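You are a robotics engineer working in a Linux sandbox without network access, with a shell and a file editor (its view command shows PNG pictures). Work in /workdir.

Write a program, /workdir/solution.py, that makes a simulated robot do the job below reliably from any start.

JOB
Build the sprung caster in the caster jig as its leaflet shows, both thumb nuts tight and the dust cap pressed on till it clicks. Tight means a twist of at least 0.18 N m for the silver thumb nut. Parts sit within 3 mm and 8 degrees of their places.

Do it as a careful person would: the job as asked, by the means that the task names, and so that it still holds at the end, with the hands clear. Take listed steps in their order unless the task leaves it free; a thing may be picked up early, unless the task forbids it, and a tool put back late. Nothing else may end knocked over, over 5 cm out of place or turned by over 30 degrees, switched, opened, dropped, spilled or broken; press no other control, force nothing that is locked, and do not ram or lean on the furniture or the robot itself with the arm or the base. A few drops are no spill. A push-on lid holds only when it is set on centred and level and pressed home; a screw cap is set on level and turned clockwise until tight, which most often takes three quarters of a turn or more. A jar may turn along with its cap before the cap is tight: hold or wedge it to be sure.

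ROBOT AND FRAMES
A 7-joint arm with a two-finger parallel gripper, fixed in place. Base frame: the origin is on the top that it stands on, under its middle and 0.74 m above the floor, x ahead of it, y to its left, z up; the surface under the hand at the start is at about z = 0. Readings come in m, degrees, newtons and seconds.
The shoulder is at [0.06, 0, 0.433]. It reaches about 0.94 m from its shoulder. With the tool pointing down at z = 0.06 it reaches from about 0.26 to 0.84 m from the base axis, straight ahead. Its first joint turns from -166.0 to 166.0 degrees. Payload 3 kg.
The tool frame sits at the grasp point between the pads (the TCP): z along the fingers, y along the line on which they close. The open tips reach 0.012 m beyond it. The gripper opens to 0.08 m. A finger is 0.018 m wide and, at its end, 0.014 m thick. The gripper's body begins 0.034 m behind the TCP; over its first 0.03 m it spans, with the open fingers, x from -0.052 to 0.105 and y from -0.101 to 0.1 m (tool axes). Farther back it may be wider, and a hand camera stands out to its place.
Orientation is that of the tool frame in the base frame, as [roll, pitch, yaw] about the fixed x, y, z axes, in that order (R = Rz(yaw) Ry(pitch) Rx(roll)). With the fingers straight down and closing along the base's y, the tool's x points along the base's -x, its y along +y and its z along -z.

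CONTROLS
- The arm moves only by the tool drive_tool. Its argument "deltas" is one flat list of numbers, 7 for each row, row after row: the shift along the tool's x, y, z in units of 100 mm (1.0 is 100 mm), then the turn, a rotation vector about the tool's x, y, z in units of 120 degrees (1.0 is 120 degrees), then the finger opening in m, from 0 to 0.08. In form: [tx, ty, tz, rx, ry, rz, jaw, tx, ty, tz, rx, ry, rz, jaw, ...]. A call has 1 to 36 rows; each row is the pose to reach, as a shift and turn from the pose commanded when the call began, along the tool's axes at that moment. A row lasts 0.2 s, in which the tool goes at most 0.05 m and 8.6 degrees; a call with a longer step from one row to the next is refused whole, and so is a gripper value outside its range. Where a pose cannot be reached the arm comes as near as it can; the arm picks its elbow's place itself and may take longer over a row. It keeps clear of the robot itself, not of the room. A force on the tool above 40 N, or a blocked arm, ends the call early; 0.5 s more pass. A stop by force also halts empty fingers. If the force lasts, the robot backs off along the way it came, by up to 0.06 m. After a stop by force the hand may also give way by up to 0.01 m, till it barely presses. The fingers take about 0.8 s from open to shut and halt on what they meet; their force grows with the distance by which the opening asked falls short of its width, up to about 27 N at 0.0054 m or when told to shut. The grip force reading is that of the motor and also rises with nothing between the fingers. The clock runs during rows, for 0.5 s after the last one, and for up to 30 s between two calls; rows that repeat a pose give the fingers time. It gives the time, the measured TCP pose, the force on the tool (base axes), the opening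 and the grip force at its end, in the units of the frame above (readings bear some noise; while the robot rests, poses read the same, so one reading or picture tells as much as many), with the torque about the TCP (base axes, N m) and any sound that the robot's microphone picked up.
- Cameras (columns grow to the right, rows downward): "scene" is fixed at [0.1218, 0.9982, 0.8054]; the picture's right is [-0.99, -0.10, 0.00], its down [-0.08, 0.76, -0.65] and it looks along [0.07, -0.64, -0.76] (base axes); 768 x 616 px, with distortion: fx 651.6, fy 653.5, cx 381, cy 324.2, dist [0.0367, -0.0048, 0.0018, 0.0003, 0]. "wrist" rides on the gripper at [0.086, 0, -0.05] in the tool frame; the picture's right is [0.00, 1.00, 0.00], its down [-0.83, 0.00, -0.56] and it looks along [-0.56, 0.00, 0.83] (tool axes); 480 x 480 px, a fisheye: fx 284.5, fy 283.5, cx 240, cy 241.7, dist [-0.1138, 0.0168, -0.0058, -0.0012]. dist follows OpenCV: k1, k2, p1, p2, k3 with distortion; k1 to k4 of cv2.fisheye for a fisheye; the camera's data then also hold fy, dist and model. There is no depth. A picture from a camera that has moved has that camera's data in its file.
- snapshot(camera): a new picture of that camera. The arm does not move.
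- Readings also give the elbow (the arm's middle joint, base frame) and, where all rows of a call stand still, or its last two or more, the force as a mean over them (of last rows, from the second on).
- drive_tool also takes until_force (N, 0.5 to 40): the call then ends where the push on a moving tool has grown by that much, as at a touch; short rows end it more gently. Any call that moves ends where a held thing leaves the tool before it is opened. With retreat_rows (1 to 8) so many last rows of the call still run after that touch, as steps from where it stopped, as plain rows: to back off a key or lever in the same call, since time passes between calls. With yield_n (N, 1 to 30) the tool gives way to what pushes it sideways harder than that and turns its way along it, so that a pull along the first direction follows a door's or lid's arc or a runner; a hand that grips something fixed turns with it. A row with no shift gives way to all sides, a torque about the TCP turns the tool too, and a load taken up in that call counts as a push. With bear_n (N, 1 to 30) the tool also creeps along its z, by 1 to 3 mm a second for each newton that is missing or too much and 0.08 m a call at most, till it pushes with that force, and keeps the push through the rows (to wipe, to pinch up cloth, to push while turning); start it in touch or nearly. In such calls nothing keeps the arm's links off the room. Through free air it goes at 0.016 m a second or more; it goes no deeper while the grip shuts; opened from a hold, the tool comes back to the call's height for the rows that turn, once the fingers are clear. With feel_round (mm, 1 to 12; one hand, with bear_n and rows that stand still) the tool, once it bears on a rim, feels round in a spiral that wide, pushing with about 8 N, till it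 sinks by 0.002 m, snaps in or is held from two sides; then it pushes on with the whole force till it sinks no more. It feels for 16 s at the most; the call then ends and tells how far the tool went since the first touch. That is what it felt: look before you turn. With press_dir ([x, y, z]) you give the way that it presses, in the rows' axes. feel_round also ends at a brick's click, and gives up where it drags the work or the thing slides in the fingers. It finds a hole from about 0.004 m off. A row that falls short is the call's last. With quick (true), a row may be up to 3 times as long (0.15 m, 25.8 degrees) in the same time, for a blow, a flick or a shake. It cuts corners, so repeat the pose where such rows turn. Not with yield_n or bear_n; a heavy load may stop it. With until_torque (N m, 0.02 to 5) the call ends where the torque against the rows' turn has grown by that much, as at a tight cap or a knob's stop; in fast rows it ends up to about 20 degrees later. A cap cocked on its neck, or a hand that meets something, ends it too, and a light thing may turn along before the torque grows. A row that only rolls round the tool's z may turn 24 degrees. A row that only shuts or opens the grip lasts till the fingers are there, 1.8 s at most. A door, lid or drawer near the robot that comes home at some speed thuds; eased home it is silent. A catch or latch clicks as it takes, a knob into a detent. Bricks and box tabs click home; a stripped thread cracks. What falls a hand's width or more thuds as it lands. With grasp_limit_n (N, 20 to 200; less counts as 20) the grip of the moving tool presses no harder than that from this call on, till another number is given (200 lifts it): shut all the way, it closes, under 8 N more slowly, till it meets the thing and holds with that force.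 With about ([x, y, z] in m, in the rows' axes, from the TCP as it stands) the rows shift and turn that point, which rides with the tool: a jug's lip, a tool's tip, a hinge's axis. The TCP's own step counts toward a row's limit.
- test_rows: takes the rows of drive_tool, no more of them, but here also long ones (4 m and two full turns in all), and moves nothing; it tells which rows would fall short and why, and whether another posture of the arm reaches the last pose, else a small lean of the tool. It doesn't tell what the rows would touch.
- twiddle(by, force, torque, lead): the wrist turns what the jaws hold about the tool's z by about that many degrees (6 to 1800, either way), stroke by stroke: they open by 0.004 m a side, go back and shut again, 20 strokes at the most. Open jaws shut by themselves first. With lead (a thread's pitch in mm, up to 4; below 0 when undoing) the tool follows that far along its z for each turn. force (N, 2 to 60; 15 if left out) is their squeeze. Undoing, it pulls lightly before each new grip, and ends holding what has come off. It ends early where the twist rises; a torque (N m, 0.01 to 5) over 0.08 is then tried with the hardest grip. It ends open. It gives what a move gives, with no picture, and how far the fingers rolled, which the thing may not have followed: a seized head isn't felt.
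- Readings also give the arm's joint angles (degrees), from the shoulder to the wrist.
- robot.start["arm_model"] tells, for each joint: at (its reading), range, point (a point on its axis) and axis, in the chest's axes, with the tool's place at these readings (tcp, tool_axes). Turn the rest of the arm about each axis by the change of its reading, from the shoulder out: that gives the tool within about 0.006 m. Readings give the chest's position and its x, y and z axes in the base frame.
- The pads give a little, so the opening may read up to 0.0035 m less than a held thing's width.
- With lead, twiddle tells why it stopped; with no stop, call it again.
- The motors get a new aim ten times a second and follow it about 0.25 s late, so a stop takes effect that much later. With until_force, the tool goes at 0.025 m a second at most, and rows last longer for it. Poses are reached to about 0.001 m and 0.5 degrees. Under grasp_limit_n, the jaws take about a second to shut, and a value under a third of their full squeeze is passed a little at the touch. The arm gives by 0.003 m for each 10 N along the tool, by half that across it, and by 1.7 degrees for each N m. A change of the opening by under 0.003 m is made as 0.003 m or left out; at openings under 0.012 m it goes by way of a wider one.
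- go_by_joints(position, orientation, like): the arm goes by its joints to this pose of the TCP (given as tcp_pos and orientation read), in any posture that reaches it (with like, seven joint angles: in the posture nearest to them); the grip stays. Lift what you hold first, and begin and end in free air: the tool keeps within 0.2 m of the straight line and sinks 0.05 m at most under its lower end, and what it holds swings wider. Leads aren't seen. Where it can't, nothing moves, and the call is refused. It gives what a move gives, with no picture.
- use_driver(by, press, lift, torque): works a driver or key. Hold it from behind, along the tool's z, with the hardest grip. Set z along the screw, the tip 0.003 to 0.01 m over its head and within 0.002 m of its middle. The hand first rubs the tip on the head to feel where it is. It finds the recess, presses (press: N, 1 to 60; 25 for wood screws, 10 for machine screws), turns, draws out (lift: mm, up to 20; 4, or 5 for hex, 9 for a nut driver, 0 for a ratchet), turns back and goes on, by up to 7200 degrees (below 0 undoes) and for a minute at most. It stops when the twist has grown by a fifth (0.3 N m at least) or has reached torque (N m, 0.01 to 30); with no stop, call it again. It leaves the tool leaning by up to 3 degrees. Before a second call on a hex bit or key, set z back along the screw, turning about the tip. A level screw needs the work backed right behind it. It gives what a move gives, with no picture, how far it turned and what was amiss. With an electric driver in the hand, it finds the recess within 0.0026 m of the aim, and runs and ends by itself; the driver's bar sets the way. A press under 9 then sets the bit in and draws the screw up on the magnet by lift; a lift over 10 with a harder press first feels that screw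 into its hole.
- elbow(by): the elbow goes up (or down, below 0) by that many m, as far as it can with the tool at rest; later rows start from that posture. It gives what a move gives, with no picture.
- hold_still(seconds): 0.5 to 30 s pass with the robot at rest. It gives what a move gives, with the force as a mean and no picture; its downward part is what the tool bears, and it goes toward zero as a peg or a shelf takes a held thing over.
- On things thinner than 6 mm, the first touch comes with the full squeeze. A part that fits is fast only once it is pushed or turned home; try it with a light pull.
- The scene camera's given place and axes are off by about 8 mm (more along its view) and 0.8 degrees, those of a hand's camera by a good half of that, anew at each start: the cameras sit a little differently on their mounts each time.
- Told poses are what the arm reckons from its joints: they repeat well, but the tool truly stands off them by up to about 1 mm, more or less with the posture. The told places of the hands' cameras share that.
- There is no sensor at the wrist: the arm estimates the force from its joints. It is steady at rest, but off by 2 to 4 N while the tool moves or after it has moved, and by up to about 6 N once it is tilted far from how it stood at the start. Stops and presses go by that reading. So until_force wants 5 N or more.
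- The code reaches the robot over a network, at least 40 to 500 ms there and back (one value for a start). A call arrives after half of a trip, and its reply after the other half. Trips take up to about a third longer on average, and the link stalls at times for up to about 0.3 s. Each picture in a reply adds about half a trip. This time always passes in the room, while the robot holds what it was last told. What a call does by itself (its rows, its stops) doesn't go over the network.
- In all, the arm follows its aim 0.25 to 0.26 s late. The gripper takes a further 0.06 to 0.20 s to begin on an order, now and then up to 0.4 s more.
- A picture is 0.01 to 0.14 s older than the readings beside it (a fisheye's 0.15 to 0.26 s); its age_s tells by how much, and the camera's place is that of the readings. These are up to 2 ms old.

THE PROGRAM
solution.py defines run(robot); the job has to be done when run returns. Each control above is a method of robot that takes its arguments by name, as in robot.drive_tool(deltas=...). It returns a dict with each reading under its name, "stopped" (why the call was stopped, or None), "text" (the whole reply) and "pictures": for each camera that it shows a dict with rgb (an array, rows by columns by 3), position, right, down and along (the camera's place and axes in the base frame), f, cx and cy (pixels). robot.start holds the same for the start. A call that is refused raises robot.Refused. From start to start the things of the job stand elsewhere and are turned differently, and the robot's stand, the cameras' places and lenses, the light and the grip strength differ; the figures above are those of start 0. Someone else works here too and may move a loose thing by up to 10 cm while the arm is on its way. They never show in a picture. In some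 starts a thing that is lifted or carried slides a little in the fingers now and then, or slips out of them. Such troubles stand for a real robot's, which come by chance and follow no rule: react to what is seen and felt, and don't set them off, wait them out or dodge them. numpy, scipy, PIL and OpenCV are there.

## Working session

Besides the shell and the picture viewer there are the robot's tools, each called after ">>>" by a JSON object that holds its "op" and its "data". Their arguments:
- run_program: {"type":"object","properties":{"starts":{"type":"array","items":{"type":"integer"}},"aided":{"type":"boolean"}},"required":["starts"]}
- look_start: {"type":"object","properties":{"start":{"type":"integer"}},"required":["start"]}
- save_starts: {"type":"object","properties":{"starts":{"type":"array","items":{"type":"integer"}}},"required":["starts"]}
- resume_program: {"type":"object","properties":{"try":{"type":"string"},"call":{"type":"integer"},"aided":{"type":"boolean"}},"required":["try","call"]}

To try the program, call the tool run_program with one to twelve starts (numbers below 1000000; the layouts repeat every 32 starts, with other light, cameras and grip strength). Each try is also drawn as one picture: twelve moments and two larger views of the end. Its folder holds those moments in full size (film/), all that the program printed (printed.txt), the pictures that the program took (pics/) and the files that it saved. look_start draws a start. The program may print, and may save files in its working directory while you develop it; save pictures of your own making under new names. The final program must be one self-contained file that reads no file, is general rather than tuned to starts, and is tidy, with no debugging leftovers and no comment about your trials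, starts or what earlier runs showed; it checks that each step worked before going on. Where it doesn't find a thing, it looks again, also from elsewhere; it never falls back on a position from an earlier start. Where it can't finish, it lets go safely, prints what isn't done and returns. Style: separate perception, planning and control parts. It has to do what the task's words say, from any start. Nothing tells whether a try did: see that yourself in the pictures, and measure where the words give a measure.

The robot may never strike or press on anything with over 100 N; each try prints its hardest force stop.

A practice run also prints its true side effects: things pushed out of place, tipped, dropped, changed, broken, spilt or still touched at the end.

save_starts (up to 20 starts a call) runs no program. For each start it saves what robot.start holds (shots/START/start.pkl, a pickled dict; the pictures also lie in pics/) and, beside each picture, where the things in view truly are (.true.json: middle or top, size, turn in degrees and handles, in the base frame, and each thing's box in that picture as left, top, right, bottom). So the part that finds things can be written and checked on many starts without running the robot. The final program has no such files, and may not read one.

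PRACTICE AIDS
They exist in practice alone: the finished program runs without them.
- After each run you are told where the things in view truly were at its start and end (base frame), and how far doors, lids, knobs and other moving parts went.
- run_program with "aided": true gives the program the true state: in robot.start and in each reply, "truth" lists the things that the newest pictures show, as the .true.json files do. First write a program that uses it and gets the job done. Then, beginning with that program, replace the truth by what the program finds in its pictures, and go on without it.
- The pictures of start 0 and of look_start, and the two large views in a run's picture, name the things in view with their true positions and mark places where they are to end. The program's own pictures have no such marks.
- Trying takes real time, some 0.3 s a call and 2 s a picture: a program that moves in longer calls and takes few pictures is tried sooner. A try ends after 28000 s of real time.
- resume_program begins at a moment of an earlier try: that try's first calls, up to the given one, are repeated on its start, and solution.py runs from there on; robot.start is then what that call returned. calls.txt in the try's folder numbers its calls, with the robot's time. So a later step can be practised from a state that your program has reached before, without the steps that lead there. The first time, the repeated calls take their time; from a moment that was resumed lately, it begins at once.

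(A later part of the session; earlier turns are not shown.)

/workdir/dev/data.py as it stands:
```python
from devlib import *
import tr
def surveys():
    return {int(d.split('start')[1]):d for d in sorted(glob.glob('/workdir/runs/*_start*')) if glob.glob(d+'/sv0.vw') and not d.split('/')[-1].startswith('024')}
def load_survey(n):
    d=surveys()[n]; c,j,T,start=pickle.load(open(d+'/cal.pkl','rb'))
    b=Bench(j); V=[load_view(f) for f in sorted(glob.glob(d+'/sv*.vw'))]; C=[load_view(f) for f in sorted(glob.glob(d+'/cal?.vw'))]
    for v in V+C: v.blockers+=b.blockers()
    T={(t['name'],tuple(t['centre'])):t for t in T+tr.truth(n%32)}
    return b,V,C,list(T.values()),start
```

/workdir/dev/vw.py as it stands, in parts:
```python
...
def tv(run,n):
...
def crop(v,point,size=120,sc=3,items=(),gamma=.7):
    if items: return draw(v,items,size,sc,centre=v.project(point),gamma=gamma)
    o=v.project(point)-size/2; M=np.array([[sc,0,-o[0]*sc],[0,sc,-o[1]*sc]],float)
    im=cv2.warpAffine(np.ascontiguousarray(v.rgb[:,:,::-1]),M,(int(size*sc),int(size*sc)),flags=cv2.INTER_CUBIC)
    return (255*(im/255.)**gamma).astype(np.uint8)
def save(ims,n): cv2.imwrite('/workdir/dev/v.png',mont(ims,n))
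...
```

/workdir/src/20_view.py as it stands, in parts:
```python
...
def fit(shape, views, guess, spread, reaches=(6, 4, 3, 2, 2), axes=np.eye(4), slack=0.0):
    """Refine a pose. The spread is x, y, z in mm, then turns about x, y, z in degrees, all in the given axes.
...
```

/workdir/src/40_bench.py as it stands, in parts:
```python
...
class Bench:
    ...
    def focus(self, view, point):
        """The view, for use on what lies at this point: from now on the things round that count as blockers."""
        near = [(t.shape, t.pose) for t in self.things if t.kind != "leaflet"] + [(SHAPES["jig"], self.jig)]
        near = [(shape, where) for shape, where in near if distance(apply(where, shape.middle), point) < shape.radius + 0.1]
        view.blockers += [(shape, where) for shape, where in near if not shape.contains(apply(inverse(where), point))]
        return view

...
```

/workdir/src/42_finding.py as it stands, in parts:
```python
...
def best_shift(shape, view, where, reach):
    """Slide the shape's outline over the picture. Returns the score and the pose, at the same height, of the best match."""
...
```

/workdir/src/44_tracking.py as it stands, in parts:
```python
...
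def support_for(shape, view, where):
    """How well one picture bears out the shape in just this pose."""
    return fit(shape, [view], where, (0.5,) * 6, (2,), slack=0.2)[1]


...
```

```bash
cd /workdir/dev; W=200 ./lg 045_start272 '===== barrel' 60; for r in 258 261 262 263 267 269 270 271; do grep -h -e 'push barrel' -e 'gap_in_seat barrel' ../runs/045_start$r/log.txt | cut -c1-170; done
```

```text
[447 t686] ===== barrel real 1302 cpu 111 peak 310MB now 177
[450 t689] track_assembly v450 d[-0.6 -0. 0.] r[-0. 0. -0.] TT 
[453 t692] track_board narrow board v453 True d[0.1 -2.4 0.] r[0. 0. -0.1] 
[453 t692] track barrel v453 True d[-0.1 -0.1 -0.] r[0. -0. 0.6] s0.64 TRUE[-0.2 2.7 0.4] tilt 90 
[453 t692] inspect barrel v453 d[-0. -2.8 -0.] r[0. -0. 0.4] at [370.2 -64.7 25.6] tilt 90 steady True s0.64 TRUE[-0.2 2.7 0.4] tilt 90 
[456 t696] track barrel v453,456 True d[-0.4 0.4 -1.3] r[-0. -0.1 -0.1] s0.67 TRUE[0.2 2.3 1.7] tilt 90 
[459 t701] _descend lag [0.6 0.4 0.6] aim [1. 0.1 0.7] F[0.4 1.5 -1.] 
[460 t701] track barrel v453,456,460 True d[-5.2 -4.8 0.8] r[0.2 -0.2 -1.5] s0.68 TRUE[5.4 7.1 0.9] tilt 90 
[462 t704] track_in_hand v462 d[-0.2 0.4 -0.] r[0. -0.1 0.2] s0.61 TRUE[5.2 5.9 0.8] tilt 90 
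[462 t704] grasp barrel True style ('across', 70, 3) w31.1 twist 57 lean 20 (15s)
[467 t709] _look_at_load v467 d[-4.6 -0.9 3.4] r[-0.1 6.7 -0.3] s0.57 
[470 t714] drive force@4 F[-1.1 1.3 -2.5] w31.1 {'until_force': 14}  (12s)
[470 t714] push barrel False gap 44.1 short 0 twist 45 F[-1.1 1.3 -2.5] (27s)
[471 t723] drive stopped in row 3: it sank and bears again, or is held from two sides; F[-0.7 0.5 0.5] w31.1 {'bear_n': 8, 'feel_round': 3, 'press_dir': [-0.8971103855139192, -0.025734766816643575, 0.
[471 t723] _feel True gap 30.7 d[10.6 8.4 -3.9] r[0. 0.3 -0.5] wrist_force: [-0.7, 0.5, 0.5] | mean force: [-5.18, -2.64, -2.62] | the tool went since the first touch: [0.0101, 0.0086, -0.004] | stopp
[472 t725] drive force@6 F[0.2 1.3 -2.4] w31.1 {'until_force': 14}  (11s)
[472 t725] push barrel False gap 28.6 short 0 twist 43 F[0.2 1.3 -2.4] (11s)
[473 t726] travel NO WAY to [414.3 -2.3 54.3] twist 46 lean 26 
[476 t729] _look_at_load v476 d[0. -1. 5.] r[-0.1 -0.4 -0.3] s0.67 
[479 t734] drive force@4 F[-1.4 0.8 0.] w31.1 {'until_force': 14}  (8s)
[479 t734] push barrel False gap 41.9 short 0 twist 41 F[-1.4 0.8 0.] (18s)
[480 t752] _feel False gap 41.5 d[1.6 -1. -1.9] r[0.8 0.4 -0.5] wrist_force: [-5.6, -3.8, -2.5] | mean force: [-5.47, -3.42, -2.62] | the tool went since the first touch: [0.0017, -0.0011, -0.0016] (1
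[481 t753] travel NO WAY to [412.1 -3.1 58.8] twist 46 lean 26 
[484 t755] _look_at_load v484 d[0.1 -0. -0.2] r[-0. 0.2 -0.] s0.65 
[487 t760] drive force@4 F[-2.8 0. -1.8] w31.1 {'until_force': 14}  (11s)
[487 t760] push barrel False gap 42.1 short 0 twist 41 F[-2.8 0. -1.8] (20s)
[488 t770] drive stopped in row 3: it sank and bears again, or is held from two sides; F[0.9 1.8 -0.7] w31.1 {'bear_n': 8, 'feel_round': 3, 'press_dir': [-0.9018045853453485, -0.011767947099736416, 0.
[488 t770] _feel True gap 23.2 d[11.7 15.1 -4.5] r[-0.4 0.6 -0.2] wrist_force: [0.9, 1.8, -0.7] | mean force: [-4.36, -2.45, -2.04] | the tool went since the first touch: [0.0118, 0.0147, -0.0046] | s
[490 t776] push barrel True gap -1.2 short 0 twist 36 F[-2.1 -2.7 -0.2] (47s)
[496 t783] track_assembly v496 d[2.1 2.8 0.] r[-0. 0. -0.2] TT 
[496 t783] gap_in_seat barrel v496 gap 2.8 d[-1.9 -2.1 -0.1] r[-0.2 -0.3 -0.] s0.62 TRUE[0.2 2.6 -0.5] tilt 90 
[496 t783] ===== dust cap real 1802 cpu 118 peak 310MB now 179
[499 t786] track_assembly v499 d[0.1 0.1 0.] r[0. -0. -0.4] TT 
[502 t790] track_board narrow board v502 True d[-0.6 -0. 0.] r[0. 0. 0.1] 
[502 t790] track cap v502 True d[-0.3 0.3 -0.2] r[-0.1 0.1 -0.6] s0.71 TRUE[0.7 2.7 0.6] tilt 90 
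[502 t790] inspect cap v502 d[-0.8 0.3 -0.2] r[-0.1 0.1 -0.5] at [327.3 -105.7 25.4] tilt 90 steady True s0.6 TRUE[0.7 2.7 0.6] tilt 90 
[505 t793] track cap v502,505 True d[-0.1 0.1 -0.1] r[-0.1 0.1 0.3] s0.71 TRUE[0.8 2.5 0.7] tilt 90 
[507 t797] _descend lag [0.1 -0.6 -0.4] aim [0. 0. 0.] F[0.7 1.4 -0.6] 
[508 t797] track cap v502,505,508 False d[0. 0. 0.] r[-0. 0. 0.] s0.03 TRUE[-43.2 -32.5 0.7] tilt 90 
[511 t802] grasp !! the cap is not where it was
[514 t804] track_assembly v514 d[0.1 -0.1 -0.] r[0. 0. 0.] TT 
[517 t808] track_board narrow board v517 True d[0.2 0.3 0.] r[0. 0. 0.] 
[520 t812] inspect cap None d[0.2 0.3 0.] r[-0. 0. 0.] at [327.3 -105.2 25.3] tilt 90 steady False sNone TRUE[-43.3 -32.8 0.7] tilt 90 (9s)
[539 t839] take_stock v523,526,529,532,535,539 leaflet [634.5 -145.7 131.6] TRUE[7.5 -13.3 1.4]; wide board [694.2 264.5 11.5] TRUE[-0.2 0.5 0.5]; narrow board [279.9 -46.5 11.5] 
[542 t846] track_board narrow board v542 True d[-0.9 -1.5 0.] r[0. 0. 0.2] 
[542 t846] track cap v542 False d[0. 0. 0.] r[0. -0. 0.] s0.07 TRUE[-43.9 -32.9 0.4] tilt 90 
[546 t853] inspect cap None d[-0.7 -1.3 0.] r[-0. 0. 0.2] at [327.9 -105.1 25.6] tilt 90 steady True sNone TRUE[-43.9 -32.9 0.4] tilt 90 (11s)
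[558 t866] sightings cap [(0.6, [284.0, -140.0, 24.0])] 
[561 t869] travel NO WAY to [283.5 -139.9 96.5] twist 66 lean 0 
[564 t872] inspect cap v561,564 d[-0.7 -0.2 2.4] r[-3.2 -2.1 -179.8] at [282.8 -140.1 26.] tilt 90 steady True s0.6 TRUE[1.2 2.1 0.] tilt 90 
[564 t872] search cap (23s)
[567 t875] track_board narrow board v567 True d[-0.8 -0.3 0.] r[0. 0. 0.] 
[567 t875] track cap v567 True d[1.2 0.2 -0.2] r[0. -0. 1.1] s0.81 TRUE[0.8 2.2 0.2] tilt 90 
[567 t875] inspect cap v567 d[0.5 -0.1 -0.2] r[0. -0. 1.1] at [283.2 -140.2 25.8] tilt 90 steady True s0.63 TRUE[0.8 2.2 0.2] tilt 90 
[570 t879] track cap v567,570 True d[0.1 0.2 -0.7] r[-0. 0. -0.3] s0.92 TRUE[0.6 2. 0.9] tilt 90 
[572 t883] _descend lag [-0. 0.2 -0.5] aim [0. 0. 0.] F[0.4 2.4 0.6] 
[573 t883] track cap v567,570,573 True d[-0.1 -0.3 -0.3] r[-0. 0.1 0.1] s0.82 TRUE[0.8 2.3 1.2] tilt 90 
[575 t885] track_in_hand v575 d[-0. -0.5 0.] r[0.1 0. 0.4] s0.57 TRUE[1. 2.4 1.2] tilt 90 
[575 t885] grasp cap True style ('endways', -90, 3) w17.8 twist -34 lean 0 (13s)
[580 t893] _look_at_load v580 d[0.1 0.8 0.6] r[0.1 -0. 0.1] s0.86 
[418 t767] push barrel True gap -3.3 short 0 twist -27 F[ 9.9  0.2 -2.7] (67s)
[424 t775] gap_in_seat barrel v424 gap 0.3 d[ 0.3  0.1 -0. ] r[ 0.2 -0.  -0.1] s0.76 TRUE[-0.9  0.4  0.4] tilt 90 
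[495 t714] push barrel True gap -2.9 short 0 twist 158 F[ 0.  -1.2 -0.9] (44s)
[501 t720] gap_in_seat barrel v501 gap 0.3 d[ 0.2 -0.2 -0.1] r[ 0.1 -0.  -0. ] s0.66 TRUE[0.4 1.2 0.3] tilt 90 
[426 t648] push barrel True gap -2.5 short 0 twist 51 F[-1.6 -5.1 -2.1] (63s)
[432 t654] gap_in_seat barrel v432 gap 0.4 d[-0.2 -0.3 -0.1] r[-0.1 -0.1 -0. ] s0.64 TRUE[ 1.5  0.4 -0.4] tilt 90 
[389 t643] push barrel True gap -2.0 short 0 twist 32 F[-5.6 -6.9  1.4] (73s)
[395 t650] gap_in_seat barrel v395 gap 0.2 d[ 0.  -0.3 -0.1] r[ 0.1 -0.  -0. ] s0.57 TRUE[-1.   0.2 -0.3] tilt 90 
[462 t837] push barrel True gap -1.5 short 0 twist 40 F[ 3.7 -8.2 -3.3] (54s)
[468 t844] gap_in_seat barrel v468 gap 0.6 d[ 0.1 -0.6 -0.1] r[ 0.1 -0.8 -0. ] s0.66 TRUE[-0.4 -0.6 -0.4] tilt 90 
[408 t702] push barrel True gap -2.5 short 0 twist 43 F[-4.1 -4.9 -0.8] (40s)
[414 t709] gap_in_seat barrel v414 gap 0.2 d[-0.1 -0.2 -0.1] r[ 0.1 -0.  -0. ] s0.65 TRUE[ 0.3 -0.8 -0.4] tilt 90 
[431 t706] push barrel True gap -2.0 short 0 twist -29 F[ 7.9 -0.5 -1.6] (66s)
[437 t713] gap_in_seat barrel v437 gap -0.0 d[-0.   0.2  0. ] r[ 0.2 -0.  -0. ] s0.54 TRUE[ 1.4 -0.5  0.5] tilt 90 
[411 t593] push barrel True gap -3.1 short 0 twist -28 F[ 2.1  0.8 -2.8] (52s)
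[417 t599] gap_in_seat barrel v417 gap 0.4 d[ 0.4  0.4 -0.1] r[-0.3 -0.1 -0. ] s0.74 TRUE[ 0.6  0.8 -0.1] tilt 90 
```

```bash
cd /workdir/src; cat 15_models.py | sed -n 1,199p
```

```text
# =============================================================================
# What the things look like (millimetres; round parts have their axis along z)
# =============================================================================

JIG_TOP = 28.0
AXLE, PIVOT, PIN = (0.0, 0.0), (62.2, 18.1), (68.2, -9.0)
STUD_TOP, PIN_TOP, STEM_HEIGHT, STEM_ROOT, STEM_TIP = 62.8, 52.6, 20.0, 43.0, 89.0
ALONG_X = turn("y", 90)


def rod(radius, bottom, top, chamfer, pieces=8):
    return [(radius, z, 0) for z in np.linspace(bottom, top - chamfer, pieces + 1)] + [(radius - chamfer, top, 0.7)]


def jig_shape():
    shape = Shape().prism(rectangle(-76, 76, -56, 56, (24, 18)), 0, JIG_TOP, weight=0.4, creases=(0, 0.7))
    pins = [(-44.7, 17.1, 9), (-44.7, -19.9, 9), (26.8, 37.9, 9), (38.2, -29.1, 9), (54.9, -13.3, 9),
            (67.6, 37.4, 22), (67.6, -4.1, 22)]
    for x, y, height in pins:
        top = JIG_TOP + height
        profile = [(5.1, JIG_TOP, 0), (5.1, (JIG_TOP + top - 3.8) / 2, 0), (5.1, top - 3.8, 0), (3.3, top, 0.7)]
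        shape.lathe(profile, (x, y), count=16)
    shape.prism(rectangle(60.5, 73.6, 3.6, 29.7, (4, 8)), JIG_TOP, JIG_TOP + 5.8)
    shape.prism(rectangle(-36.8, 33.8, -52.7, -40.2, (20, 4)), JIG_TOP - 0.1, JIG_TOP, weight=0.7, creases=(0, 1))
    for corner in rectangle(-67.6, 67.6, -47.6, 47.6, (1, 1)):
        shape.mark(circle(5.2, corner, 12), JIG_TOP, weight=0.5)
    return shape


def plate_shape():
    shape = Shape().prism(belt([(*AXLE, 16.9), (*PIN, 12.9), (*PIVOT, 15.9)]), 0, 5.8)
    return shape.mark(circle(6.3, (34.1, 3.0)), 5.8).mark(circle(6.3, (34.1, 3.0)), 0, -1)


def studded_leg_shape():
    shape = plate_shape()
    for centre, radius, top in ((AXLE, 3.85, STUD_TOP), (PIVOT, 3.85, STUD_TOP), (PIN, 2.9, PIN_TOP)):
        shape.lathe(rod(radius, 5.8, top, 0.7), centre, count=16)
    return shape


def plain_leg_shape():
    shape = plate_shape()
    for centre, radius in ((AXLE, 4.2), (PIVOT, 4.2), (PIN, 3.5)):
        shape.mark(circle(radius, centre, 16), 5.8).mark(circle(radius, centre, 16), 0, -1)
    return shape


def crown_shape():
    nose = circle(15, count=24)[6:19]
    outline = divided(np.vstack([nose, [(STEM_ROOT, -15), (STEM_ROOT, 15)]]), [1] * 12 + [10, 8, 10])
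    shape = Shape().prism(outline, 0, 40, layers=6).mark(circle(4.1, count=16), 40).mark(circle(4.1, count=16), 0, -1)
    return shape.lathe(rod(5.85, STEM_ROOT, STEM_TIP, 1), (-STEM_HEIGHT, 0), at=ALONG_X, count=16)


def round_shape(profile, rings, open_top=True, count=24):
    """A round part, centred on its middle, with rings that show on its flat ends."""
    shape = Shape().lathe(profile, count=count)
    for radius, weight in rings:
        shape.mark(circle(radius, count=count), profile[0][1], -1, weight=weight)
        if open_top:
            shape.mark(circle(radius, count=count), profile[-1][1], weight=weight)
    return shape


def tube_profile(radius, length, chamfer, pieces=2):
    heights = np.linspace(chamfer - length / 2, length / 2 - chamfer, pieces + 1)
    side = [(radius, z, 0.6 * (k in (0, pieces))) for k, z in enumerate(heights)]
    return [(radius - chamfer, -length / 2, 0), *side, (radius - chamfer, length / 2, 0)]


def nut_shape():
    shape = Shape().lathe([(7.8, -7.9, 0.5), (7.8, -5, 0), (7.8, -2.6, 0.5)], weight=0.6)
    shape.lathe([(12.25, -2.7, 1.1), (12.3, 2.5, 0), (12.25, 7.7, 1.1)])
    return shape.mark(circle(4.3), 7.7).mark(circle(4.1), -7.9, -1)


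def wheel_shape():
    half = [(21.7, 14.8), (25.8, 12), (28.6, 7)]
    profile = [(r, -z, 0) for r, z in half] + [(29, 0, 0)] + [(r, z, 0) for r, z in half[::-1]]
    return round_shape(profile, [(17.3, 1), (11.2, 1)], count=32)


PEGS = {"wide board": [(-80, 70), (-25, 70), (-80, 0), (-25, 0), (62, -80), (12, 36)], "narrow board": [(62, 90)]}
RAILS = {"wide board": (-75, -13), "narrow board": (-20, 20)}


def board_shape(kind, length, width, ribs=()):
    shape = Shape().prism(rectangle(-length / 2, length / 2, -width / 2, width / 2, (24, 24)), 0, 10, creases=(0.3, 0.5))
    for x0, x1, y0, y1, top in [(x - 4, x + 4, -105, -45, 18) for x in RAILS[kind]] + list(ribs):
        shape.prism(rectangle(x0, x1, y0, y1, ((x1 - x0) // 4, (y1 - y0) // 4)), 10, top, weight=0.2)
    for centre in PEGS[kind]:
        shape.lathe([(6, 10, 0), (6, 18, 0.5)], centre, weight=0.5, count=12)
        shape.lathe([(2.6, 18, 0), (2.6, 23, 0.5)], centre, weight=0.3, count=8)
    return shape


CAP_PROFILE = [(15.5, -9, 0.4), (16, -8.5, 0), (16, -1, 0), (16, 5.3, 0), (14.6, 8.2, 0), (12.3, 9.2, 0.1)]
SHAPES = {
    "jig": jig_shape(),
    "studded leg": studded_leg_shape(),
    "plain leg": plain_leg_shape(),
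    "crown": crown_shape(),
    "spacer": round_shape(tube_profile(7.25, 7.8, 0.35), [(4.3, 1)]),
    "bearing": round_shape(tube_profile(10.85, 7, 0.1), [(4.15, 0.6), (6.2, 1), (9.3, 1)]),
    "tube": round_shape(tube_profile(6.25, 9.9, 0.4), [(4.3, 0.4)]),
    "wheel": wheel_shape(),
    "bumper": round_shape(tube_profile(10.9, 39, 1.4, 8), [(4.7, 0.7)]),
    "nut": nut_shape(),
    "barrel": round_shape(tube_profile(15.95, 36, 0.9, 8), [(7.35, 0.7)]),
    "cap": round_shape(CAP_PROFILE, [(6.5, 0.4)], open_top=False),
    "wide board": board_shape("wide board", 209.4, 229.4),
    "narrow board": board_shape("narrow board", 169.4, 229.4,
                                [(x0, x1, y, y + 4, 14) for x0, x1 in ((-72, -36), (-4, 14)) for y in (60, 86)]),
}

ROUND = ("spacer", "bearing", "tube", "wheel", "bumper", "nut", "barrel", "cap")
END_FOR_END = {kind: turn("x", 180) for kind in ("spacer", "bearing", "tube", "wheel", "bumper", "barrel")}
END_FOR_END["crown"] = shift(z=0.04) @ turn("x", 180)
BALANCE_POINT = {"studded leg": (39, 4, 11), "plain leg": (37, 3, 3), "crown": (19, 0, 20), "nut": (0, 0, 1.7)}


@lru_cache(None)
def hull_faces(kind):
    """The outward normals of the faces of the part's hull, and how far each is from its balance point."""
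    planes = ConvexHull(SHAPES[kind].corners()).equations
    return planes[:, :3], -planes[:, :3] @ BALANCE_POINT.get(kind, (0, 0, 0)) * MM - planes[:, 3]


def settled(kind, up):
    """The direction, in its own axes, that points up when the part has come to rest from standing with "up" upward."""
    normals, heights = hull_faces(kind)
    for _ in range(12):
        up = -normals[np.argmin(normals @ up / heights)]
    return up


def tilt_between(kind, up, other):
    """How far the part must tip from one upward direction to the other; a round part's rolling doesn't count."""
    return abs(angle_between(up, UP) - angle_between(other, UP)) if kind in ROUND else angle_between(up, other)


def alike_poses(kind, where):
    """The poses in which the part looks and fits the same; a round part's y axis is made level."""
    poses = [where] + ([where @ END_FOR_END[kind]] if kind in END_FOR_END else [])
    return [frame(p[:3, 3], p[:3, 2], UP + (0.001, 0, 0)) for p in poses] if kind in ROUND else poses


BENCH_FRONT = -0.39
LEAFLET_LEAN = 58.6
SHAPES["leaflet"] = Shape().prism(rectangle(-210, 210, 0, 305, (30, 24)), -2, 0, creases=(0, 0),
                                  at=shift(y=-0.0965, z=0.002) @ turn("x", LEAFLET_LEAN))

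# Blocks are (x0, x1, y0, y1, z0, z1). What is bolted to the bench with the jig is given in the jig's frame,
# the robot's own stand in the base frame and the hand in the tool's frame.
FIXTURES = [(-538, -237, 148, 487, 0, 102), (345, 572, 166, 446, 0, 18), (345, 560, 180, 215, 0, 205),
            (375, 545, 210, 400, 0, 125), (-656, -463, -99, 133, 0, 11), (-656, -488, -85, 125, 0, 26),
            (-520, -482, 85, 122, 0, 56), (-640, -560, 20, 125, 0, 75)]
WALLS = [(-800, 700, 505, 700, 0, 600), (612, 700, -450, 505, 0, 600)]
STAND = [(-210, 152, -133, 220, 58, 102), (-110, 110, -110, 110, 0, 58), (-90, 140, -75, 90, 100, 400)]
HAND_BODY = [(-23, 23, -101, 101, -100, -34), (-53, -23, -17, 17, -90, -36), (23, 80, -8, 8, -100, -66),
             (-47, 47, -47, 47, -270, -100), (-36, 36, -96, 102, -165, -100)]
CAMERA_HOUSING = ((-16, 16, -16, 16, -28, 0), shift(0.086, 0, -0.05) @ turn("y", -34.2))
FINGER_TIP = 0.012
FINGER = [(-9.3, 9.3, 0, 14.5, -9, 12), (-10, 10, 3, 21, -18, -9), (-11, 11, 6, 28, -34, -18)]


def finger_blocks(opening):
    half = opening / MM / 2
    return [(x0, x1, *sorted((side * (half + y0), side * (half + y1))), z0, z1)
            for x0, x1, y0, y1, z0, z1 in FINGER for side in (-1, 1)]


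def block_shape(blocks):
    shape = Shape()
    for x0, x1, y0, y1, z0, z1 in blocks:
        shape.prism(rectangle(x0, x1, y0, y1, (1, 1)), z0, z1)
    return shape


def block_surface(block, spacing):
    """Points all over a block's faces, in metres."""
    ticks = [np.linspace(a, b, int((b - a) / spacing) + 2) for a, b in np.reshape(block, (3, 2))]
    grid = np.stack(np.meshgrid(*ticks, indexing="ij"), -1)
    outer = np.ones(grid.shape[:3], bool)
    outer[1:-1, 1:-1, 1:-1] = False
    return grid[outer] * MM


# Where the kitting boards hold their parts, in the board's frame.
KIT = {
    "wide board": [("spacer", shift(-0.080, 0, 0.022)), ("spacer", shift(-0.025, 0, 0.022)),
                   ("bearing", shift(-0.080, 0.070, 0.0215)), ("bearing", shift(-0.025, 0.070, 0.0215)),
                   ("tube", shift(0.062, -0.080, 0.023))],
    "narrow board": [("plain leg", shift(-0.0325, -0.0745, 0.018)), ("crown", shift(-0.040, 0, 0.010)),
                     ("barrel", shift(-0.054, 0.075, 0.0256) @ ALONG_X), ("cap", shift(0.005, 0.075, 0.0256) @ ALONG_X)],
}
```

```bash
cd /workdir/dev; cat > t_a.py <<'E'
from vw import *
run='045_start272'
vs=[tv(run,n) for n in (453,456,460)]
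b=vs[-1].bench; t=[t for t in b.things if t.kind=='barrel'][0]
for v in vs: b.focus(v,t.middle)
shape=t.shape; view=vs[-1]; spread=(5, 5, 0.7, 0.5, 0.5, 4)
guesses = [(t.pose, (3, 2, 2)), (best_shift(shape, view, t.pose, 6)[1], (5, 4, 3, 2, 2))]
found = [fit(shape, vs, guess, spread, reaches, slack=0.3) for guess, reaches in guesses]
for w,s in found: print((w-t.pose)[:3,3]*1000,s,[round(support_for(shape,v,w),2) for v in vs])
save([crop(v,t.middle,200,2,[(shape,w)]) for w,_ in found for v in vs],3)
E
python t_a.py; sed -n 60,208p ../src/20_view.py
```

```text
[ 0.1653  0.1683 -0.2169] 0.5961582852568763 [0.63, 0.68, 0.51]
[-5.1519 -4.7895  0.7769] 0.2561399130700117 [0.26, 0.27, 0.68]

    def at_height(self, pixels, z):
        ray = self.ray(pixels)
        return self.eye + ray * ((z - self.eye[2]) / np.minimum(ray[..., 2], -1e-3))[..., None]

    def shows(self, pixels):
        return sample(self.usable, pixels, cv2.INTER_NEAREST) > 0

    def sees(self, points):
        """Which points lie in the picture with none of the blockers in front of them."""
        seen = self.shows(self.project(points))
        for shape, where in self.blockers:
            seen[seen] = ~shape.hides(apply(inverse(where), points[seen]), apply(inverse(where), self.eye))
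        return seen

    def behind(self, shape, where):
        """A copy of the view for use on what lies round and behind this shape."""
        view = copy(self)
        view.blockers = self.blockers + [(shape, where)]
        return view

    def silhouette(self, shape, where, first_body=0):
        mask = np.zeros_like(self.usable)
        for _, corners in shape.bodies[first_body:]:
            pixels = np.round(self.project(apply(where, corners)) * 16).astype(np.int32)
            cv2.fillConvexPoly(mask, cv2.convexHull(pixels), 1, shift=4)
        return mask

    def slopes(self):
        """Colour gradients, along the columns and along the rows."""
        if self._slopes is None:
            toned = np.sqrt(self.rgb.astype(np.float32) / max(float(np.percentile(self.rgb, 90)), 40.0) + 0.02)
            red, green, blue = cv2.split(toned)
            channels = [cv2.GaussianBlur((red + green + blue) / 3, (0, 0), 0.6),
                        cv2.GaussianBlur(red - blue, (0, 0), 0.8) * 0.8,
                        cv2.GaussianBlur(green - (red + blue) / 2, (0, 0), 0.8) * 0.8]
            colour = cv2.merge(channels)
            self._slopes = cv2.Scharr(colour, -1, 1, 0) / 32, cv2.Scharr(colour, -1, 0, 1) / 32
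        return self._slopes

    def edge_maps(self):
        """For eight directions, how near each pixel is to a clear edge that faces that way, from 0 to 255."""
        if self._edge_maps is None:
            across, down = self.slopes()
            strength = np.array([np.linalg.norm(across * np.cos(a) + down * np.sin(a), axis=2) for a in np.arange(8) * np.pi / 8])
            aligned = (strength / (strength.max(0) + 1e-6)) ** 4 * np.clip((strength - 0.008) / 0.04, 0, 1)
            spread = [cv2.GaussianBlur(cv2.dilate(m, np.ones((2, 2))), (0, 0), 1.0) for m in aligned]
            self._edge_maps = np.round(np.array(spread) * 255).astype(np.uint8)
        return self._edge_maps


def sample(image, pixels, mode=cv2.INTER_LINEAR):
    """The image's values at an array of (column, row) places; zero outside."""
    pixels = np.asarray(pixels, np.float32)
    count = pixels.size // 2
    padded = np.zeros((count // 1024 + 1, 1024, 2), np.float32)
    padded.reshape(-1, 2)[:count] = pixels.reshape(-1, 2)
    values = cv2.remap(image, padded, None, mode)
    return values.reshape(-1, *image.shape[2:])[:count].reshape(*pixels.shape[:-1], *image.shape[2:])


def edges_in_view(shape, view, in_camera):
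    """The shape's edge pieces that the picture should show: index, pixel, normal and weight."""
    index, weight = shape.visible(inverse(in_camera)[:3, 3])
    points = apply(in_camera, shape.points[index])
    half = shape.spans[index] @ in_camera[:3, :3].T / 2
    pixel = view.pixel_of(points)
    along = view.pixel_of(points + half) - view.pixel_of(points - half)
    keep = view.sees(apply(view.pose, points))
    weight = weight * np.minimum(np.linalg.norm(along, axis=1), 6.0) / 3.0
    return index[keep], pixel[keep], unit(along[keep, ::-1] * [1, -1]), weight[keep]


def edge_strength(view, pixel, normal):
    """How sharply the colour changes along the normal at these pixels."""
    across, down = view.slopes()
    slope = sample(across, pixel) * normal[..., :1] + sample(down, pixel) * normal[..., 1:]
    return np.linalg.norm(slope, axis=-1)


def nearest_edges(view, pixel, normal, reach):
    """For each pixel the offset along its normal to the likeliest edge, and how clear that edge is."""
    step = 0.5
    offsets = np.arange(-reach - step, reach + 1.5 * step, step)
    line = pixel[:, None] + offsets[:, None] * normal[:, None]
    side = normal[:, None, ::-1] * [1, -1]
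    strength = sum(edge_strength(view, line + k * side, normal[:, None]) for k in (-1, 0, 1)) / 3
    left, middle, right = strength[:, :-2], strength[:, 1:-1], strength[:, 2:]
    merit = np.sqrt(middle) * np.exp(-0.7 * (offsets[1:-1] / reach) ** 2) * (middle >= left) * (middle > right)
    best = np.arange(len(pixel)), merit.argmax(1)
    bend = np.minimum(left[best] - 2 * middle[best] + right[best], -1e-9)
    offset = offsets[1:-1][best[1]] + step * np.clip((left[best] - right[best]) / (2 * bend), -1, 1)
    return offset, np.clip((middle[best] - 0.008) / 0.025, 0, 1) * (merit[best] > 0)


def solve_edges(shape, views, in_camera, spread, reaches):
    """Find the parameters for which in_camera(parameters, view) lays the shape on the pictures' edges.

    The spread tells how far each parameter may stray from zero. Returns the parameters and
    the share of the expected edges that the pictures bear out.
    """
    free = np.flatnonzero(spread)
    values, support, spread = np.zeros(len(spread)), 0.0, np.asarray(spread, float)[free]
    for reach in reaches:
        rows, offsets, weights, expected = [], [], [], 1e-9
        for view in views:
            index, pixel, normal, weight = edges_in_view(shape, view, in_camera(values, view))
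            if len(index) == 0:
                continue
            offset, clarity = nearest_edges(view, pixel, normal, reach)
            nudged = view.pixel_of(np.array([apply(in_camera(values + 1e-5 * e, view), shape.points[index])
                                             for e in np.eye(len(values))[free]]))
            rows.append(((nudged - pixel) * normal).sum(2).T / 1e-5)
            offsets.append(offset)
            weights.append(weight * clarity)
            expected += weight.sum()
        if not rows:
            break
        rows, offsets, weights = np.vstack(rows), np.concatenate(offsets), np.concatenate(weights)
        change, scale = np.zeros(len(free)), max(0.25 * reach, 0.45)
        for _ in range(5):
            trust = weights / (1 + ((offsets - rows @ change) / scale) ** 2)
            change = np.linalg.solve(rows.T @ (rows * trust[:, None]) + np.diag(spread ** -2.0),
                                     rows.T @ (trust * offsets) - values[free] / spread ** 2)
        values[free] += change
        support = float(weights @ np.exp(-0.5 * ((offsets - rows @ change) / 0.7) ** 2) / expected)
    return values, support


def fit(shape, views, guess, spread, reaches=(6, 4, 3, 2, 2), axes=np.eye(4), slack=0.0):
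    """Refine a pose. The spread is x, y, z in mm, then turns about x, y, z in degrees, all in the given axes.

    With slack, the shape may look that many mm larger or smaller in each picture without seeming nearer or farther,
    and a picture may be a little out against the last one, the more so the further the hand has turned since.
    """
    pivot = pose(apply(guess, shape.middle), axes[:3, :3])
    from_pivot, spread, errors = inverse(pivot) @ guess, [*(np.array(spread[:3]) * MM), *np.radians(spread[3:])], {}
    for view in views if slack else ():
        sight, turned = pivot[:3, 3] - view.eye, np.linalg.norm(rotation_vector(inverse(view.pose) @ views[-1].pose))
        sideways = frame((0, 0, 0), sight)[:3, :2] * min(turned / 150, 0.5) * MM
        errors[view] = len(spread), np.column_stack([sight * slack * MM / shape.radius, sideways])
        spread += [1, turned > 5, turned > 5]

    def in_camera(values, view):
        first, effects = errors.get(view, (0, np.zeros((3, 3))))
        return inverse(view.pose) @ pose(effects @ values[first:first + 3]) @ pivot @ nudge(values) @ from_pivot

    values, support = solve_edges(shape, views, in_camera, spread, reaches)
    return pivot @ nudge(values) @ from_pivot, support
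```

View /workdir/dev/v.png

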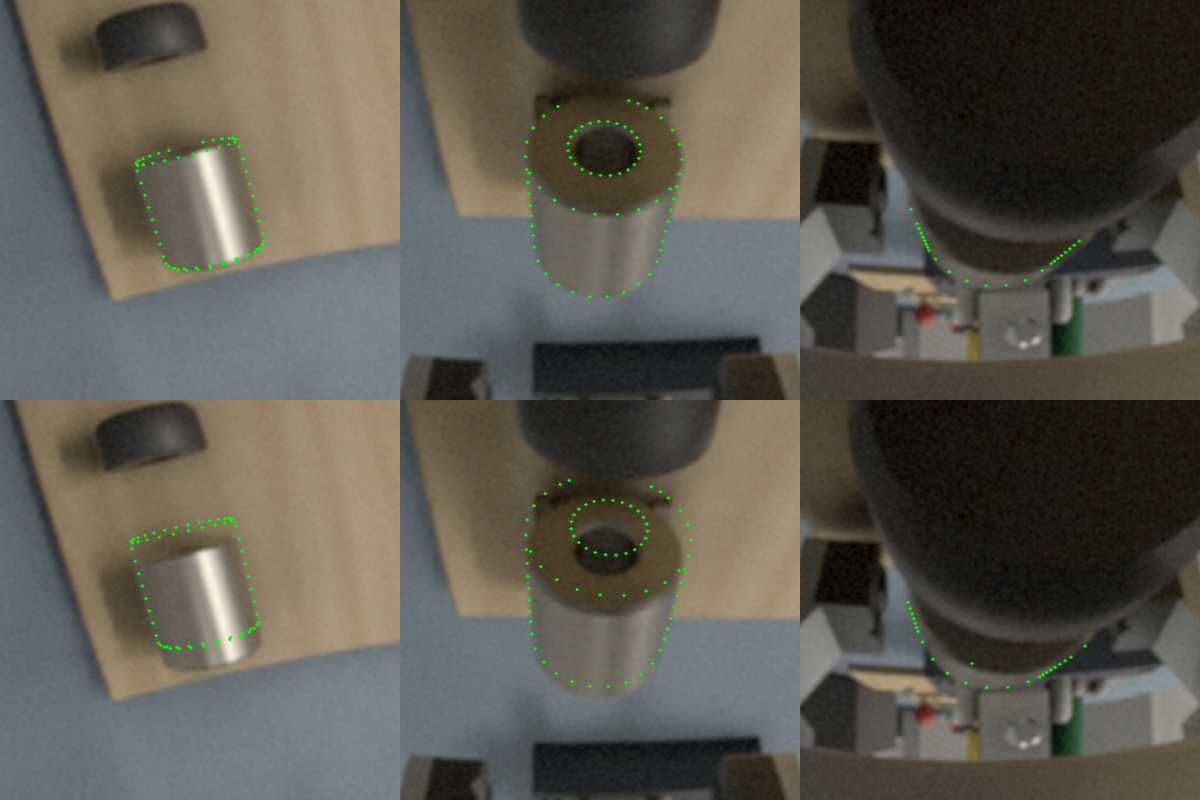

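```bash
cd /workdir/runs; for d in 03[2-9]* 04*; do p=$(grep -v -e '^real' -e 'caster is built' $d/printed.txt 2>/dev/null | cut -c1-70 | uniq | head -3 | tr '\n' '|'); b=$(grep -c 'caster is built' $d/printed.txt); [ -n "$p" ] && echo "$d $b $p"; done; ls -d 03[2-9]* 04* | wc -l
```

```text
032_start10 1 wheel: the wheel is not where it was|axle nut: the hand can't get at the nut|barrel: the barrel is not where it was|
032_start37 0 bumper: the hand was held up: stopped in row 3: the force on the tool |bumper: the bumper is not where it was|bumper: the hand can't get at the bumper|
032_start39 0 bumper: the hand was held up: stopped in row 6: the force on the tool |barrel: there is no way to the barrel's seat|barrel: the barrel is not where it was|
032_start44 0 upper bearing: the hand can't get at the bearing|Not finished: the upper bearing could not be fitted|
032_start45 0 upper bearing: the upper bearing doesn't go home|upper bearing: the hand can't get at the bearing|Not finished: the upper bearing could not be fitted|
032_start48 0 upper bearing: the hand can't get at the bearing|Not finished: the upper bearing could not be fitted|
032_start57 0 upper bearing: the hand can't get at the bearing|Not finished: the upper bearing could not be fitted|
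032_start60 0 lower spacer: there is no way to the lower spacer's seat|lower spacer: the hand can't get at the spacer|Not finished: the lower spacer could not be fitted|
033_start60 0 10 [  29.   41.   36.  136.  110.  -24. -131.] would fall short: row 7|[[263.0, 295.0, 105.0], [263.0, 295.0, 130.0], [296.0, 299.0, 130.0], |10 [  29.   41.   36.  136.  110.  -24. -131.] would fall short: row 7|
038_start138 0 bumper: the bumper jams|barrel: the barrel doesn't show in its seat|barrel: no barrel can be found|
038_start145 0 dust cap: the dust cap doesn't show in its seat|dust cap: no cap can be found|", line 20, in g|
039_start163 0 upper bearing: the arm stopped on its way: stopped in row 4: the held |upper bearing: the bearing has slipped out of the fingers|
039_start164 0 nut: the nut is not where it was|upper bearing: the upper bearing doesn't go home|
039_start168 0 upper spacer: the upper spacer doesn't go home|
040_start193 0 pivot nut: the pivot nut doesn't show in its seat|pivot nut: no nut can be found|", line 20, in g|
040_start195 0 pivot nut: the pivot nut doesn't show in its seat|pivot nut: no nut can be found|", line 20, in g|
040_start196 0 pivot nut: the nut has slipped out of the fingers|pivot nut: the nut is not where it was|pivot nut: the nut has slipped out of the fingers|
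040_start200 0 axle nut: the nut is not where it was|barrel: the barrel is not where it was|barrel: the hand can't get at the barrel|
040_start210 0 barrel: the barrel is not where it was|barrel: no barrel can be found|", line 20, in g|
040_start216 0 pivot nut: the pivot nut doesn't show in its seat|pivot nut: the hand can't get at the nut|Not finished: the pivot nut could not be fitted. Not fitted: pivot nut|
041_start197 0 plain leg: the fingers closed to 0.0 mm instead of 48.5|plain leg: the hand can't get at the plain leg|Not finished: the plain leg could not be fitted. Not fitted: plain leg|
041_start201 0 studded leg: the studded leg has slipped out of the fingers|lower spacer: the spacer has slipped out of the fingers|lower spacer: the arm stopped on its way: stopped in row 32: the held |
041_start213 0 bumper: the bumper jams|bumper: the bumper doesn't show in its seat|bumper: the hand was held up: stopped in row 3: the force on the tool |
041_start214 1 bumper: the bumper is not where it was|
043_start228 1 pivot nut: the arm stopped on its way: stopped in row 17: the held thi|pivot nut: the nut has slipped out of the fingers|
043_start245 1 plain leg: the fingers closed to 0.0 mm instead of 48.5|
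043_start247 1 plain leg: the fingers closed to 0.0 mm instead of 38.2|pivot nut: the hand was held up: stopped in row 6: the arm was blocked|
043_start254 0 wheel: the wheel has slipped out of the fingers|plain leg: the fingers closed to 0.0 mm instead of 38.2|plain leg: the hand can't get at the plain leg|
044_start254 0 done|
045_start256 0 plain leg: the plain leg has slipped out of the fingers|dust cap: the cap has slipped out of the fingers|dust cap: no cap can be found|
045_start261 1 lower spacer: the spacer has slipped out of the fingers|
045_start265 0 pivot nut: the hand can't get at the nut|pivot nut: there is no place to look from|Not finished: the pivot nut could not be fitted. Not fitted: pivot nut|
045_start267 1 pivot nut: the nut is not where it was|
045_start268 0 pivot nut: the nut is not where it was|pivot nut: the hand can't get at the nut|Not finished: the pivot nut could not be fitted. Not fitted: pivot nut|
045_start270 1 bumper: the bumper is not where it was|
045_start272 0 dust cap: the cap is not where it was|Not finished: the dust cap could not be fitted. Not fitted: dust cap.|
55grep: 042_start30/printed.txt: No such file or directory
```

```bash
cd /workdir/dev; cat t_drop.py t_plan.py t_why.py t_map.py; cat harness.py
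```

```text
"""offline: can the planner recover a part dropped in any attitude?"""
from t_plan import *
from t_why import upto
from collections import Counter
def st(g): return g.style if g.style=='rough' else str(g.style).replace(' ','')
def park(b,th,p):
    T=p.goals[0][0]; th.pose=T@turn_onto(settled(th.kind,T[2,:3]),T[2,:3]); th.pose=set_on_floor(b,th.shape,pose(axes=th.pose[:3,:3]),th.middle)
    return f'park({st(p.grip)},t{angle_between(T[:3,2],UP):.0f}>{angle_between(th.pose[:3,2],UP):.0f})'
def attempt(b,kin,th,seat):
    note=''
    for k in range(6):
        P=GripPlanner(kin,b,th,seat); d=next(P.direct(),None)
        if d: return True,note+st(d.grip)
        p=next(P.by_parking(),None) or next(P.by_rough_grip(),None)
        if p is None: return False,note+f'NONE{len(P.picks)}'
        note+=park(b,th,p)+' '
    return False,note+'LOOP'
if __name__=='__main__':
  rng=np.random.default_rng(1); N=int(sys.argv[1])
  for name in sys.argv[2:]:
    seat=next(x for x in SEATS if x.name.startswith(name)); kind=seat.kind
    ups=resting_ups(kind) if kind not in ROUND else [settled(kind,unit(u)) for u in ([.01,0,1],[.01,0,-1],[1,0,0])]
    for up in ups:
        res=[]
        for k in range(N):
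            s=int(rng.integers(32)); b,kin=bench_for(s); th,seat=upto(b,seat.name)
            while True:
                place=th.middle+(b.jig[:3,3]-th.middle)*rng.uniform()+rng.normal(0,.04,3)
                P=set_on_floor(b,th.shape,turn('z',rng.uniform(0,360))@turn_onto(up,UP),place); pts=apply(P,th.shape.points)
                if (Obstacles(b,(th,)).relief(BARE).under(pts)<pts[:,2]+.0005).all(): break
            th.pose=P; ok,note=attempt(b,kin,th,seat); res.append(ok)
            if k<1 or not ok: print('   ',s,th.middle.round(2),note[:230],flush=True)
        print(name,np.round(up,2),sum(res),'of',N,flush=True)
from data import *
BS=pickle.load(open('/workdir/dev/benches.pkl','rb'))
def bench_for(s):
    start=pickle.load(open(f'/workdir/shots/{s}/start.pkl','rb')); J,things=BS[s]; b=Bench(J)
    for k,P in things:
        if not any(t.kind==k and distance(t.pose[:3,3],P[:3,3])<.01 for t in b.things): b.things.append(Thing(k,P))
    if not b.loose('leaflet'): b.things.append(Thing('leaflet',J@shift(.05,.40)))
    return b,Kinematics(start)
def sty(g): return g.style if g.style=='rough' else str(g.style[-2:]).replace(' ','')+(f'w{g.width*1000:.0f}' if isinstance(g.style[0],tuple) else str(g.style[0]))
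def do_haul(b,H,h):
    b.hauled_from.setdefault(H.board.kind,H.board.pose); M=h.motions[-1]; g,a=H.strayed(M)
    for t in H.cargo: t.pose=M@t.pose
    return f"haul(w{h.grip.width*1000:.0f} {(h.shifts[-1,:2]*1000).round()} n{len(h.shifts)-1} off{g*1000:.0f}/{a:.0f})"
def do_park(b,th,p):
    T=p.goals[0][0]; th.pose=T@turn_onto(settled(th.kind,T[2,:3]),T[2,:3]); th.pose=set_on_floor(b,th.shape,pose(axes=th.pose[:3,:3]),th.middle)
    if p.grip.style=='rough':
        W=p.where@p.grip.tool; R=RoughGrips(None,None,Thing(th.kind,p.where)); pu,sk=R._purchase(W[None])
        return f'rough(lean{angle_between(W[:3,2],-UP):.0f} purchase{pu[0]*1000:.1f} skew{sk[0]:.0f})'
    return f'park({sty(p.grip)},t{angle_between(T[:3,2],UP):.0f})'
if __name__=='__main__':
  for s in [int(a) for a in sys.argv[1:]] or range(32):
    b,kin=bench_for(s); out=[]; t0=time.time()
    for seat in SEATS[1:]:
        for th in b.loose(seat.kind):
            if distance(th.middle,b.jig[:3,3])<.2 and not GripPlanner(kin,b.foreseen(seat),th,seat).picks:
                p=next(GripPlanner(kin,b,th,seat).by_parking(),None)
                if p: out.append(f'early {th.kind} '+do_park(b,th,p))
    for seat in SEATS:
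        th=b.loose(seat.kind)[0]; note=''
        for k in range(5):
            P=GripPlanner(kin,b,th,seat); d=next(P.direct(),None)
            if d:
                g=d.grip; c=next(c for c,w,gg in P.picks if gg is g and w is d.where)
                if note or c>3.2 or angle_between((d.where@g.tool)[:3,2],-UP)>25: out.append(f'{seat.name}:{note}{sty(g)} c{c:.1f}')
                break
            p=next(P.by_parking(),None)
            if p is None:
                t1=time.time(); H=[HaulPlanner(kin,b,B) for B in b.boards() if th in b.riders(B)]; hs=H and H[0].uncovering(th)
                if hs: note+=do_haul(b,H[0],hs[0])+f'{time.time()-t1:.0f}s '; continue
                p=next(P.by_rough_grip(),None); note+=f'{time.time()-t1:.0f}s'
            if p is None: out.append(f'{seat.name}:{note}**NONE{len(P.picks)}** at {th.middle.round(3)}'); break
            note+=do_park(b,th,p)
        else: out.append(f'{seat.name}:{note}**LOOP**')
        th.pose=b.home(seat)[0]; th.seat=seat
    for B in b.boards():
        H=HaulPlanner(kin,b,B)
        if H.strayed(np.eye(4))[0]>.035: t1=time.time(); hs=H.returning(); out.append('back '+(do_haul(b,H,hs[0]) if hs else '**NONE**')+f'{time.time()-t1:.0f}s')
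    print(s,'; '.join(out),f'{time.time()-t0:.0f}s',flush=True)
from t_plan import *
def upto(b,name):
    for seat in SEATS:
        if seat.name==name: return b.loose(seat.kind)[0],seat
        th=b.loose(seat.kind)[0]; th.pose=b.home(seat)[0]; th.seat=seat
def name(shape): return next((k for k,v in SHAPES.items() if v is shape),{id(FIXTURE_SHAPE):'fixture',id(WALL_SHAPE):'wall',id(STAND_SHAPE):'stand'}.get(id(shape)))
def culprit(b,tool,opening):
    R=Relief(b.jig,b.solids(),*TIGHT); q=hand_points(round(opening,3)); P=apply(tool,q); k=(P[:,2]-R.under(P)).argmin(); best=(0,'floor')
    for s in b.solids():
        h=Relief(b.jig,[s],*TIGHT).under(P[k])
        if h>best[0]+1e-4 and h>.0016: best=(h,name(s[0]))
    return best[1],(q[k]*1000).round().astype(int).tolist(),(P[k]*1000).round().astype(int).tolist()
if __name__=='__main__':
  for a in sys.argv[1:]:
    s,nm=a.split(':'); b,kin=bench_for(int(s)); th,seat=upto(b,next(x.name for x in SEATS if x.name.startswith(nm)))
    O=Obstacles(b); opts=[(w,g) for w in alike_poses(th.kind,th.pose) for g in grips(th.kind)]
    T=np.array([w@g.tool for w,g in opts]); ok=np.isfinite(awkwardness(kin,T)); opts=[o for o,k in zip(opts,ok) if k]; T=T[ok]
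    room=O.headroom(T,[g.wide for _,g in opts],TIGHT); ik=np.isfinite(kin.solve(T)[:,0]); ik2=np.isfinite(kin.solve(moved(T,way_in(T)*HOVER))[:,0]); st=np.isfinite(O.strain(kin,T))
    print(f'{a}: at {th.middle.round(3)} jig{apply(inverse(b.jig),th.middle)[:2].round(3)} r{distance(th.middle[:2],kin.shoulder[:2]):.3f} n{len(T)} free{(room>-1e-4).sum()} ik{ik.sum()} both{(ik&(room>-1e-4)).sum()} +hover{(ik&ik2&(room>-1e-4)).sum()} +arm{(st&(room>-1e-4)).sum()}')
    seen=set()
    for k in sorted(np.flatnonzero(ik&ik2),key=lambda k:-room[k]):
        c=culprit(b,T[k],opts[k][1].wide)
        if c[0] in seen: continue
        seen.add(c[0]); print(f'    {sty(opts[k][1])} twist{kin.twist(T[k]):.0f} room{room[k]*1000:.1f} {c}')
        if len(seen)>1 or room[k]<-.01: break
"""top-view relief of a layout just before a seat: python t_map.py 30:plain"""
from t_plan import *
from t_why import upto
def topmap(b,centre,half=.3,n=700,marks=()):
    g=np.stack(np.meshgrid(np.linspace(half,-half,n),np.linspace(half,-half,n),[0],indexing='ij'),-1)[:,:,0]+[centre[0],centre[1],0]
    h=Obstacles(b).relief(BARE).under(g); im=cv2.applyColorMap((255*np.clip(h/.12,0,1)**.6).astype(np.uint8),cv2.COLORMAP_TURBO)
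    px=lambda p:(int((centre[1]+half-p[1])/2/half*n),int((centre[0]+half-p[0])/2/half*n))
    for t in b.things:
        if t.seat is None: cv2.putText(im,t.kind,px(t.middle),0,.4,(255,255,255),1)
    for p in marks: cv2.circle(im,px(p),3,(255,255,255),-1)
    return im
if __name__=='__main__':
    ims=[]
    for a in sys.argv[1:]:
        s,nm=a.split(':'); b,kin=bench_for(int(s)); th,seat=upto(b,next(x.name for x in SEATS if x.name.startswith(nm)))
        ims.append(topmap(b,th.middle))
    cv2.imwrite('v.png',np.hstack(ims))
from devlib import *
import os
class Counted:
    def __init__(s,robot,n=0):
        s._r=robot; s.n=n; s.start=robot.start; s.Refused=robot.Refused; s.truth={}; s.verbose=False; s._see(robot.start)
    def _see(s,r):
        if r.get('truth'): s.last_truth=r['truth']
    def __getattr__(s,name):
        if name.startswith('_') or name=='last_truth': raise AttributeError(name)
        f=getattr(s._r,name)
        def g(**k):
            s.n+=1; r=f(**k); s._see(r)
            if s.verbose and name not in('snapshot','test_rows'):
                t=r['text'].split('\n'); t=[l for l in t if not l.startswith(('tcp_pos','orientation','joint','elbow','chest','wrist_force','moment','gripper_','clock','truth'))]
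                print(f"  [{s.n}] {name} F={np.round(r['wrist_force'],1)} w={r['gripper_width']*1000:.1f} {' | '.join(t)[:260]}")
            return r
        return g
def checkpoint(obj,rig,tag):
    robot=rig.arm.robot; rig.arm.robot=None
    try: pickle.dump((robot.n,obj),open(f'ck_{tag}.pkl','wb'))
    finally: rig.arm.robot=robot
    print('checkpoint',tag,'call',robot.n)
def p6(P): return f"{np.round(P[:3,3]*1000,2)} {np.round(rotation_vector(P),2)}"
```

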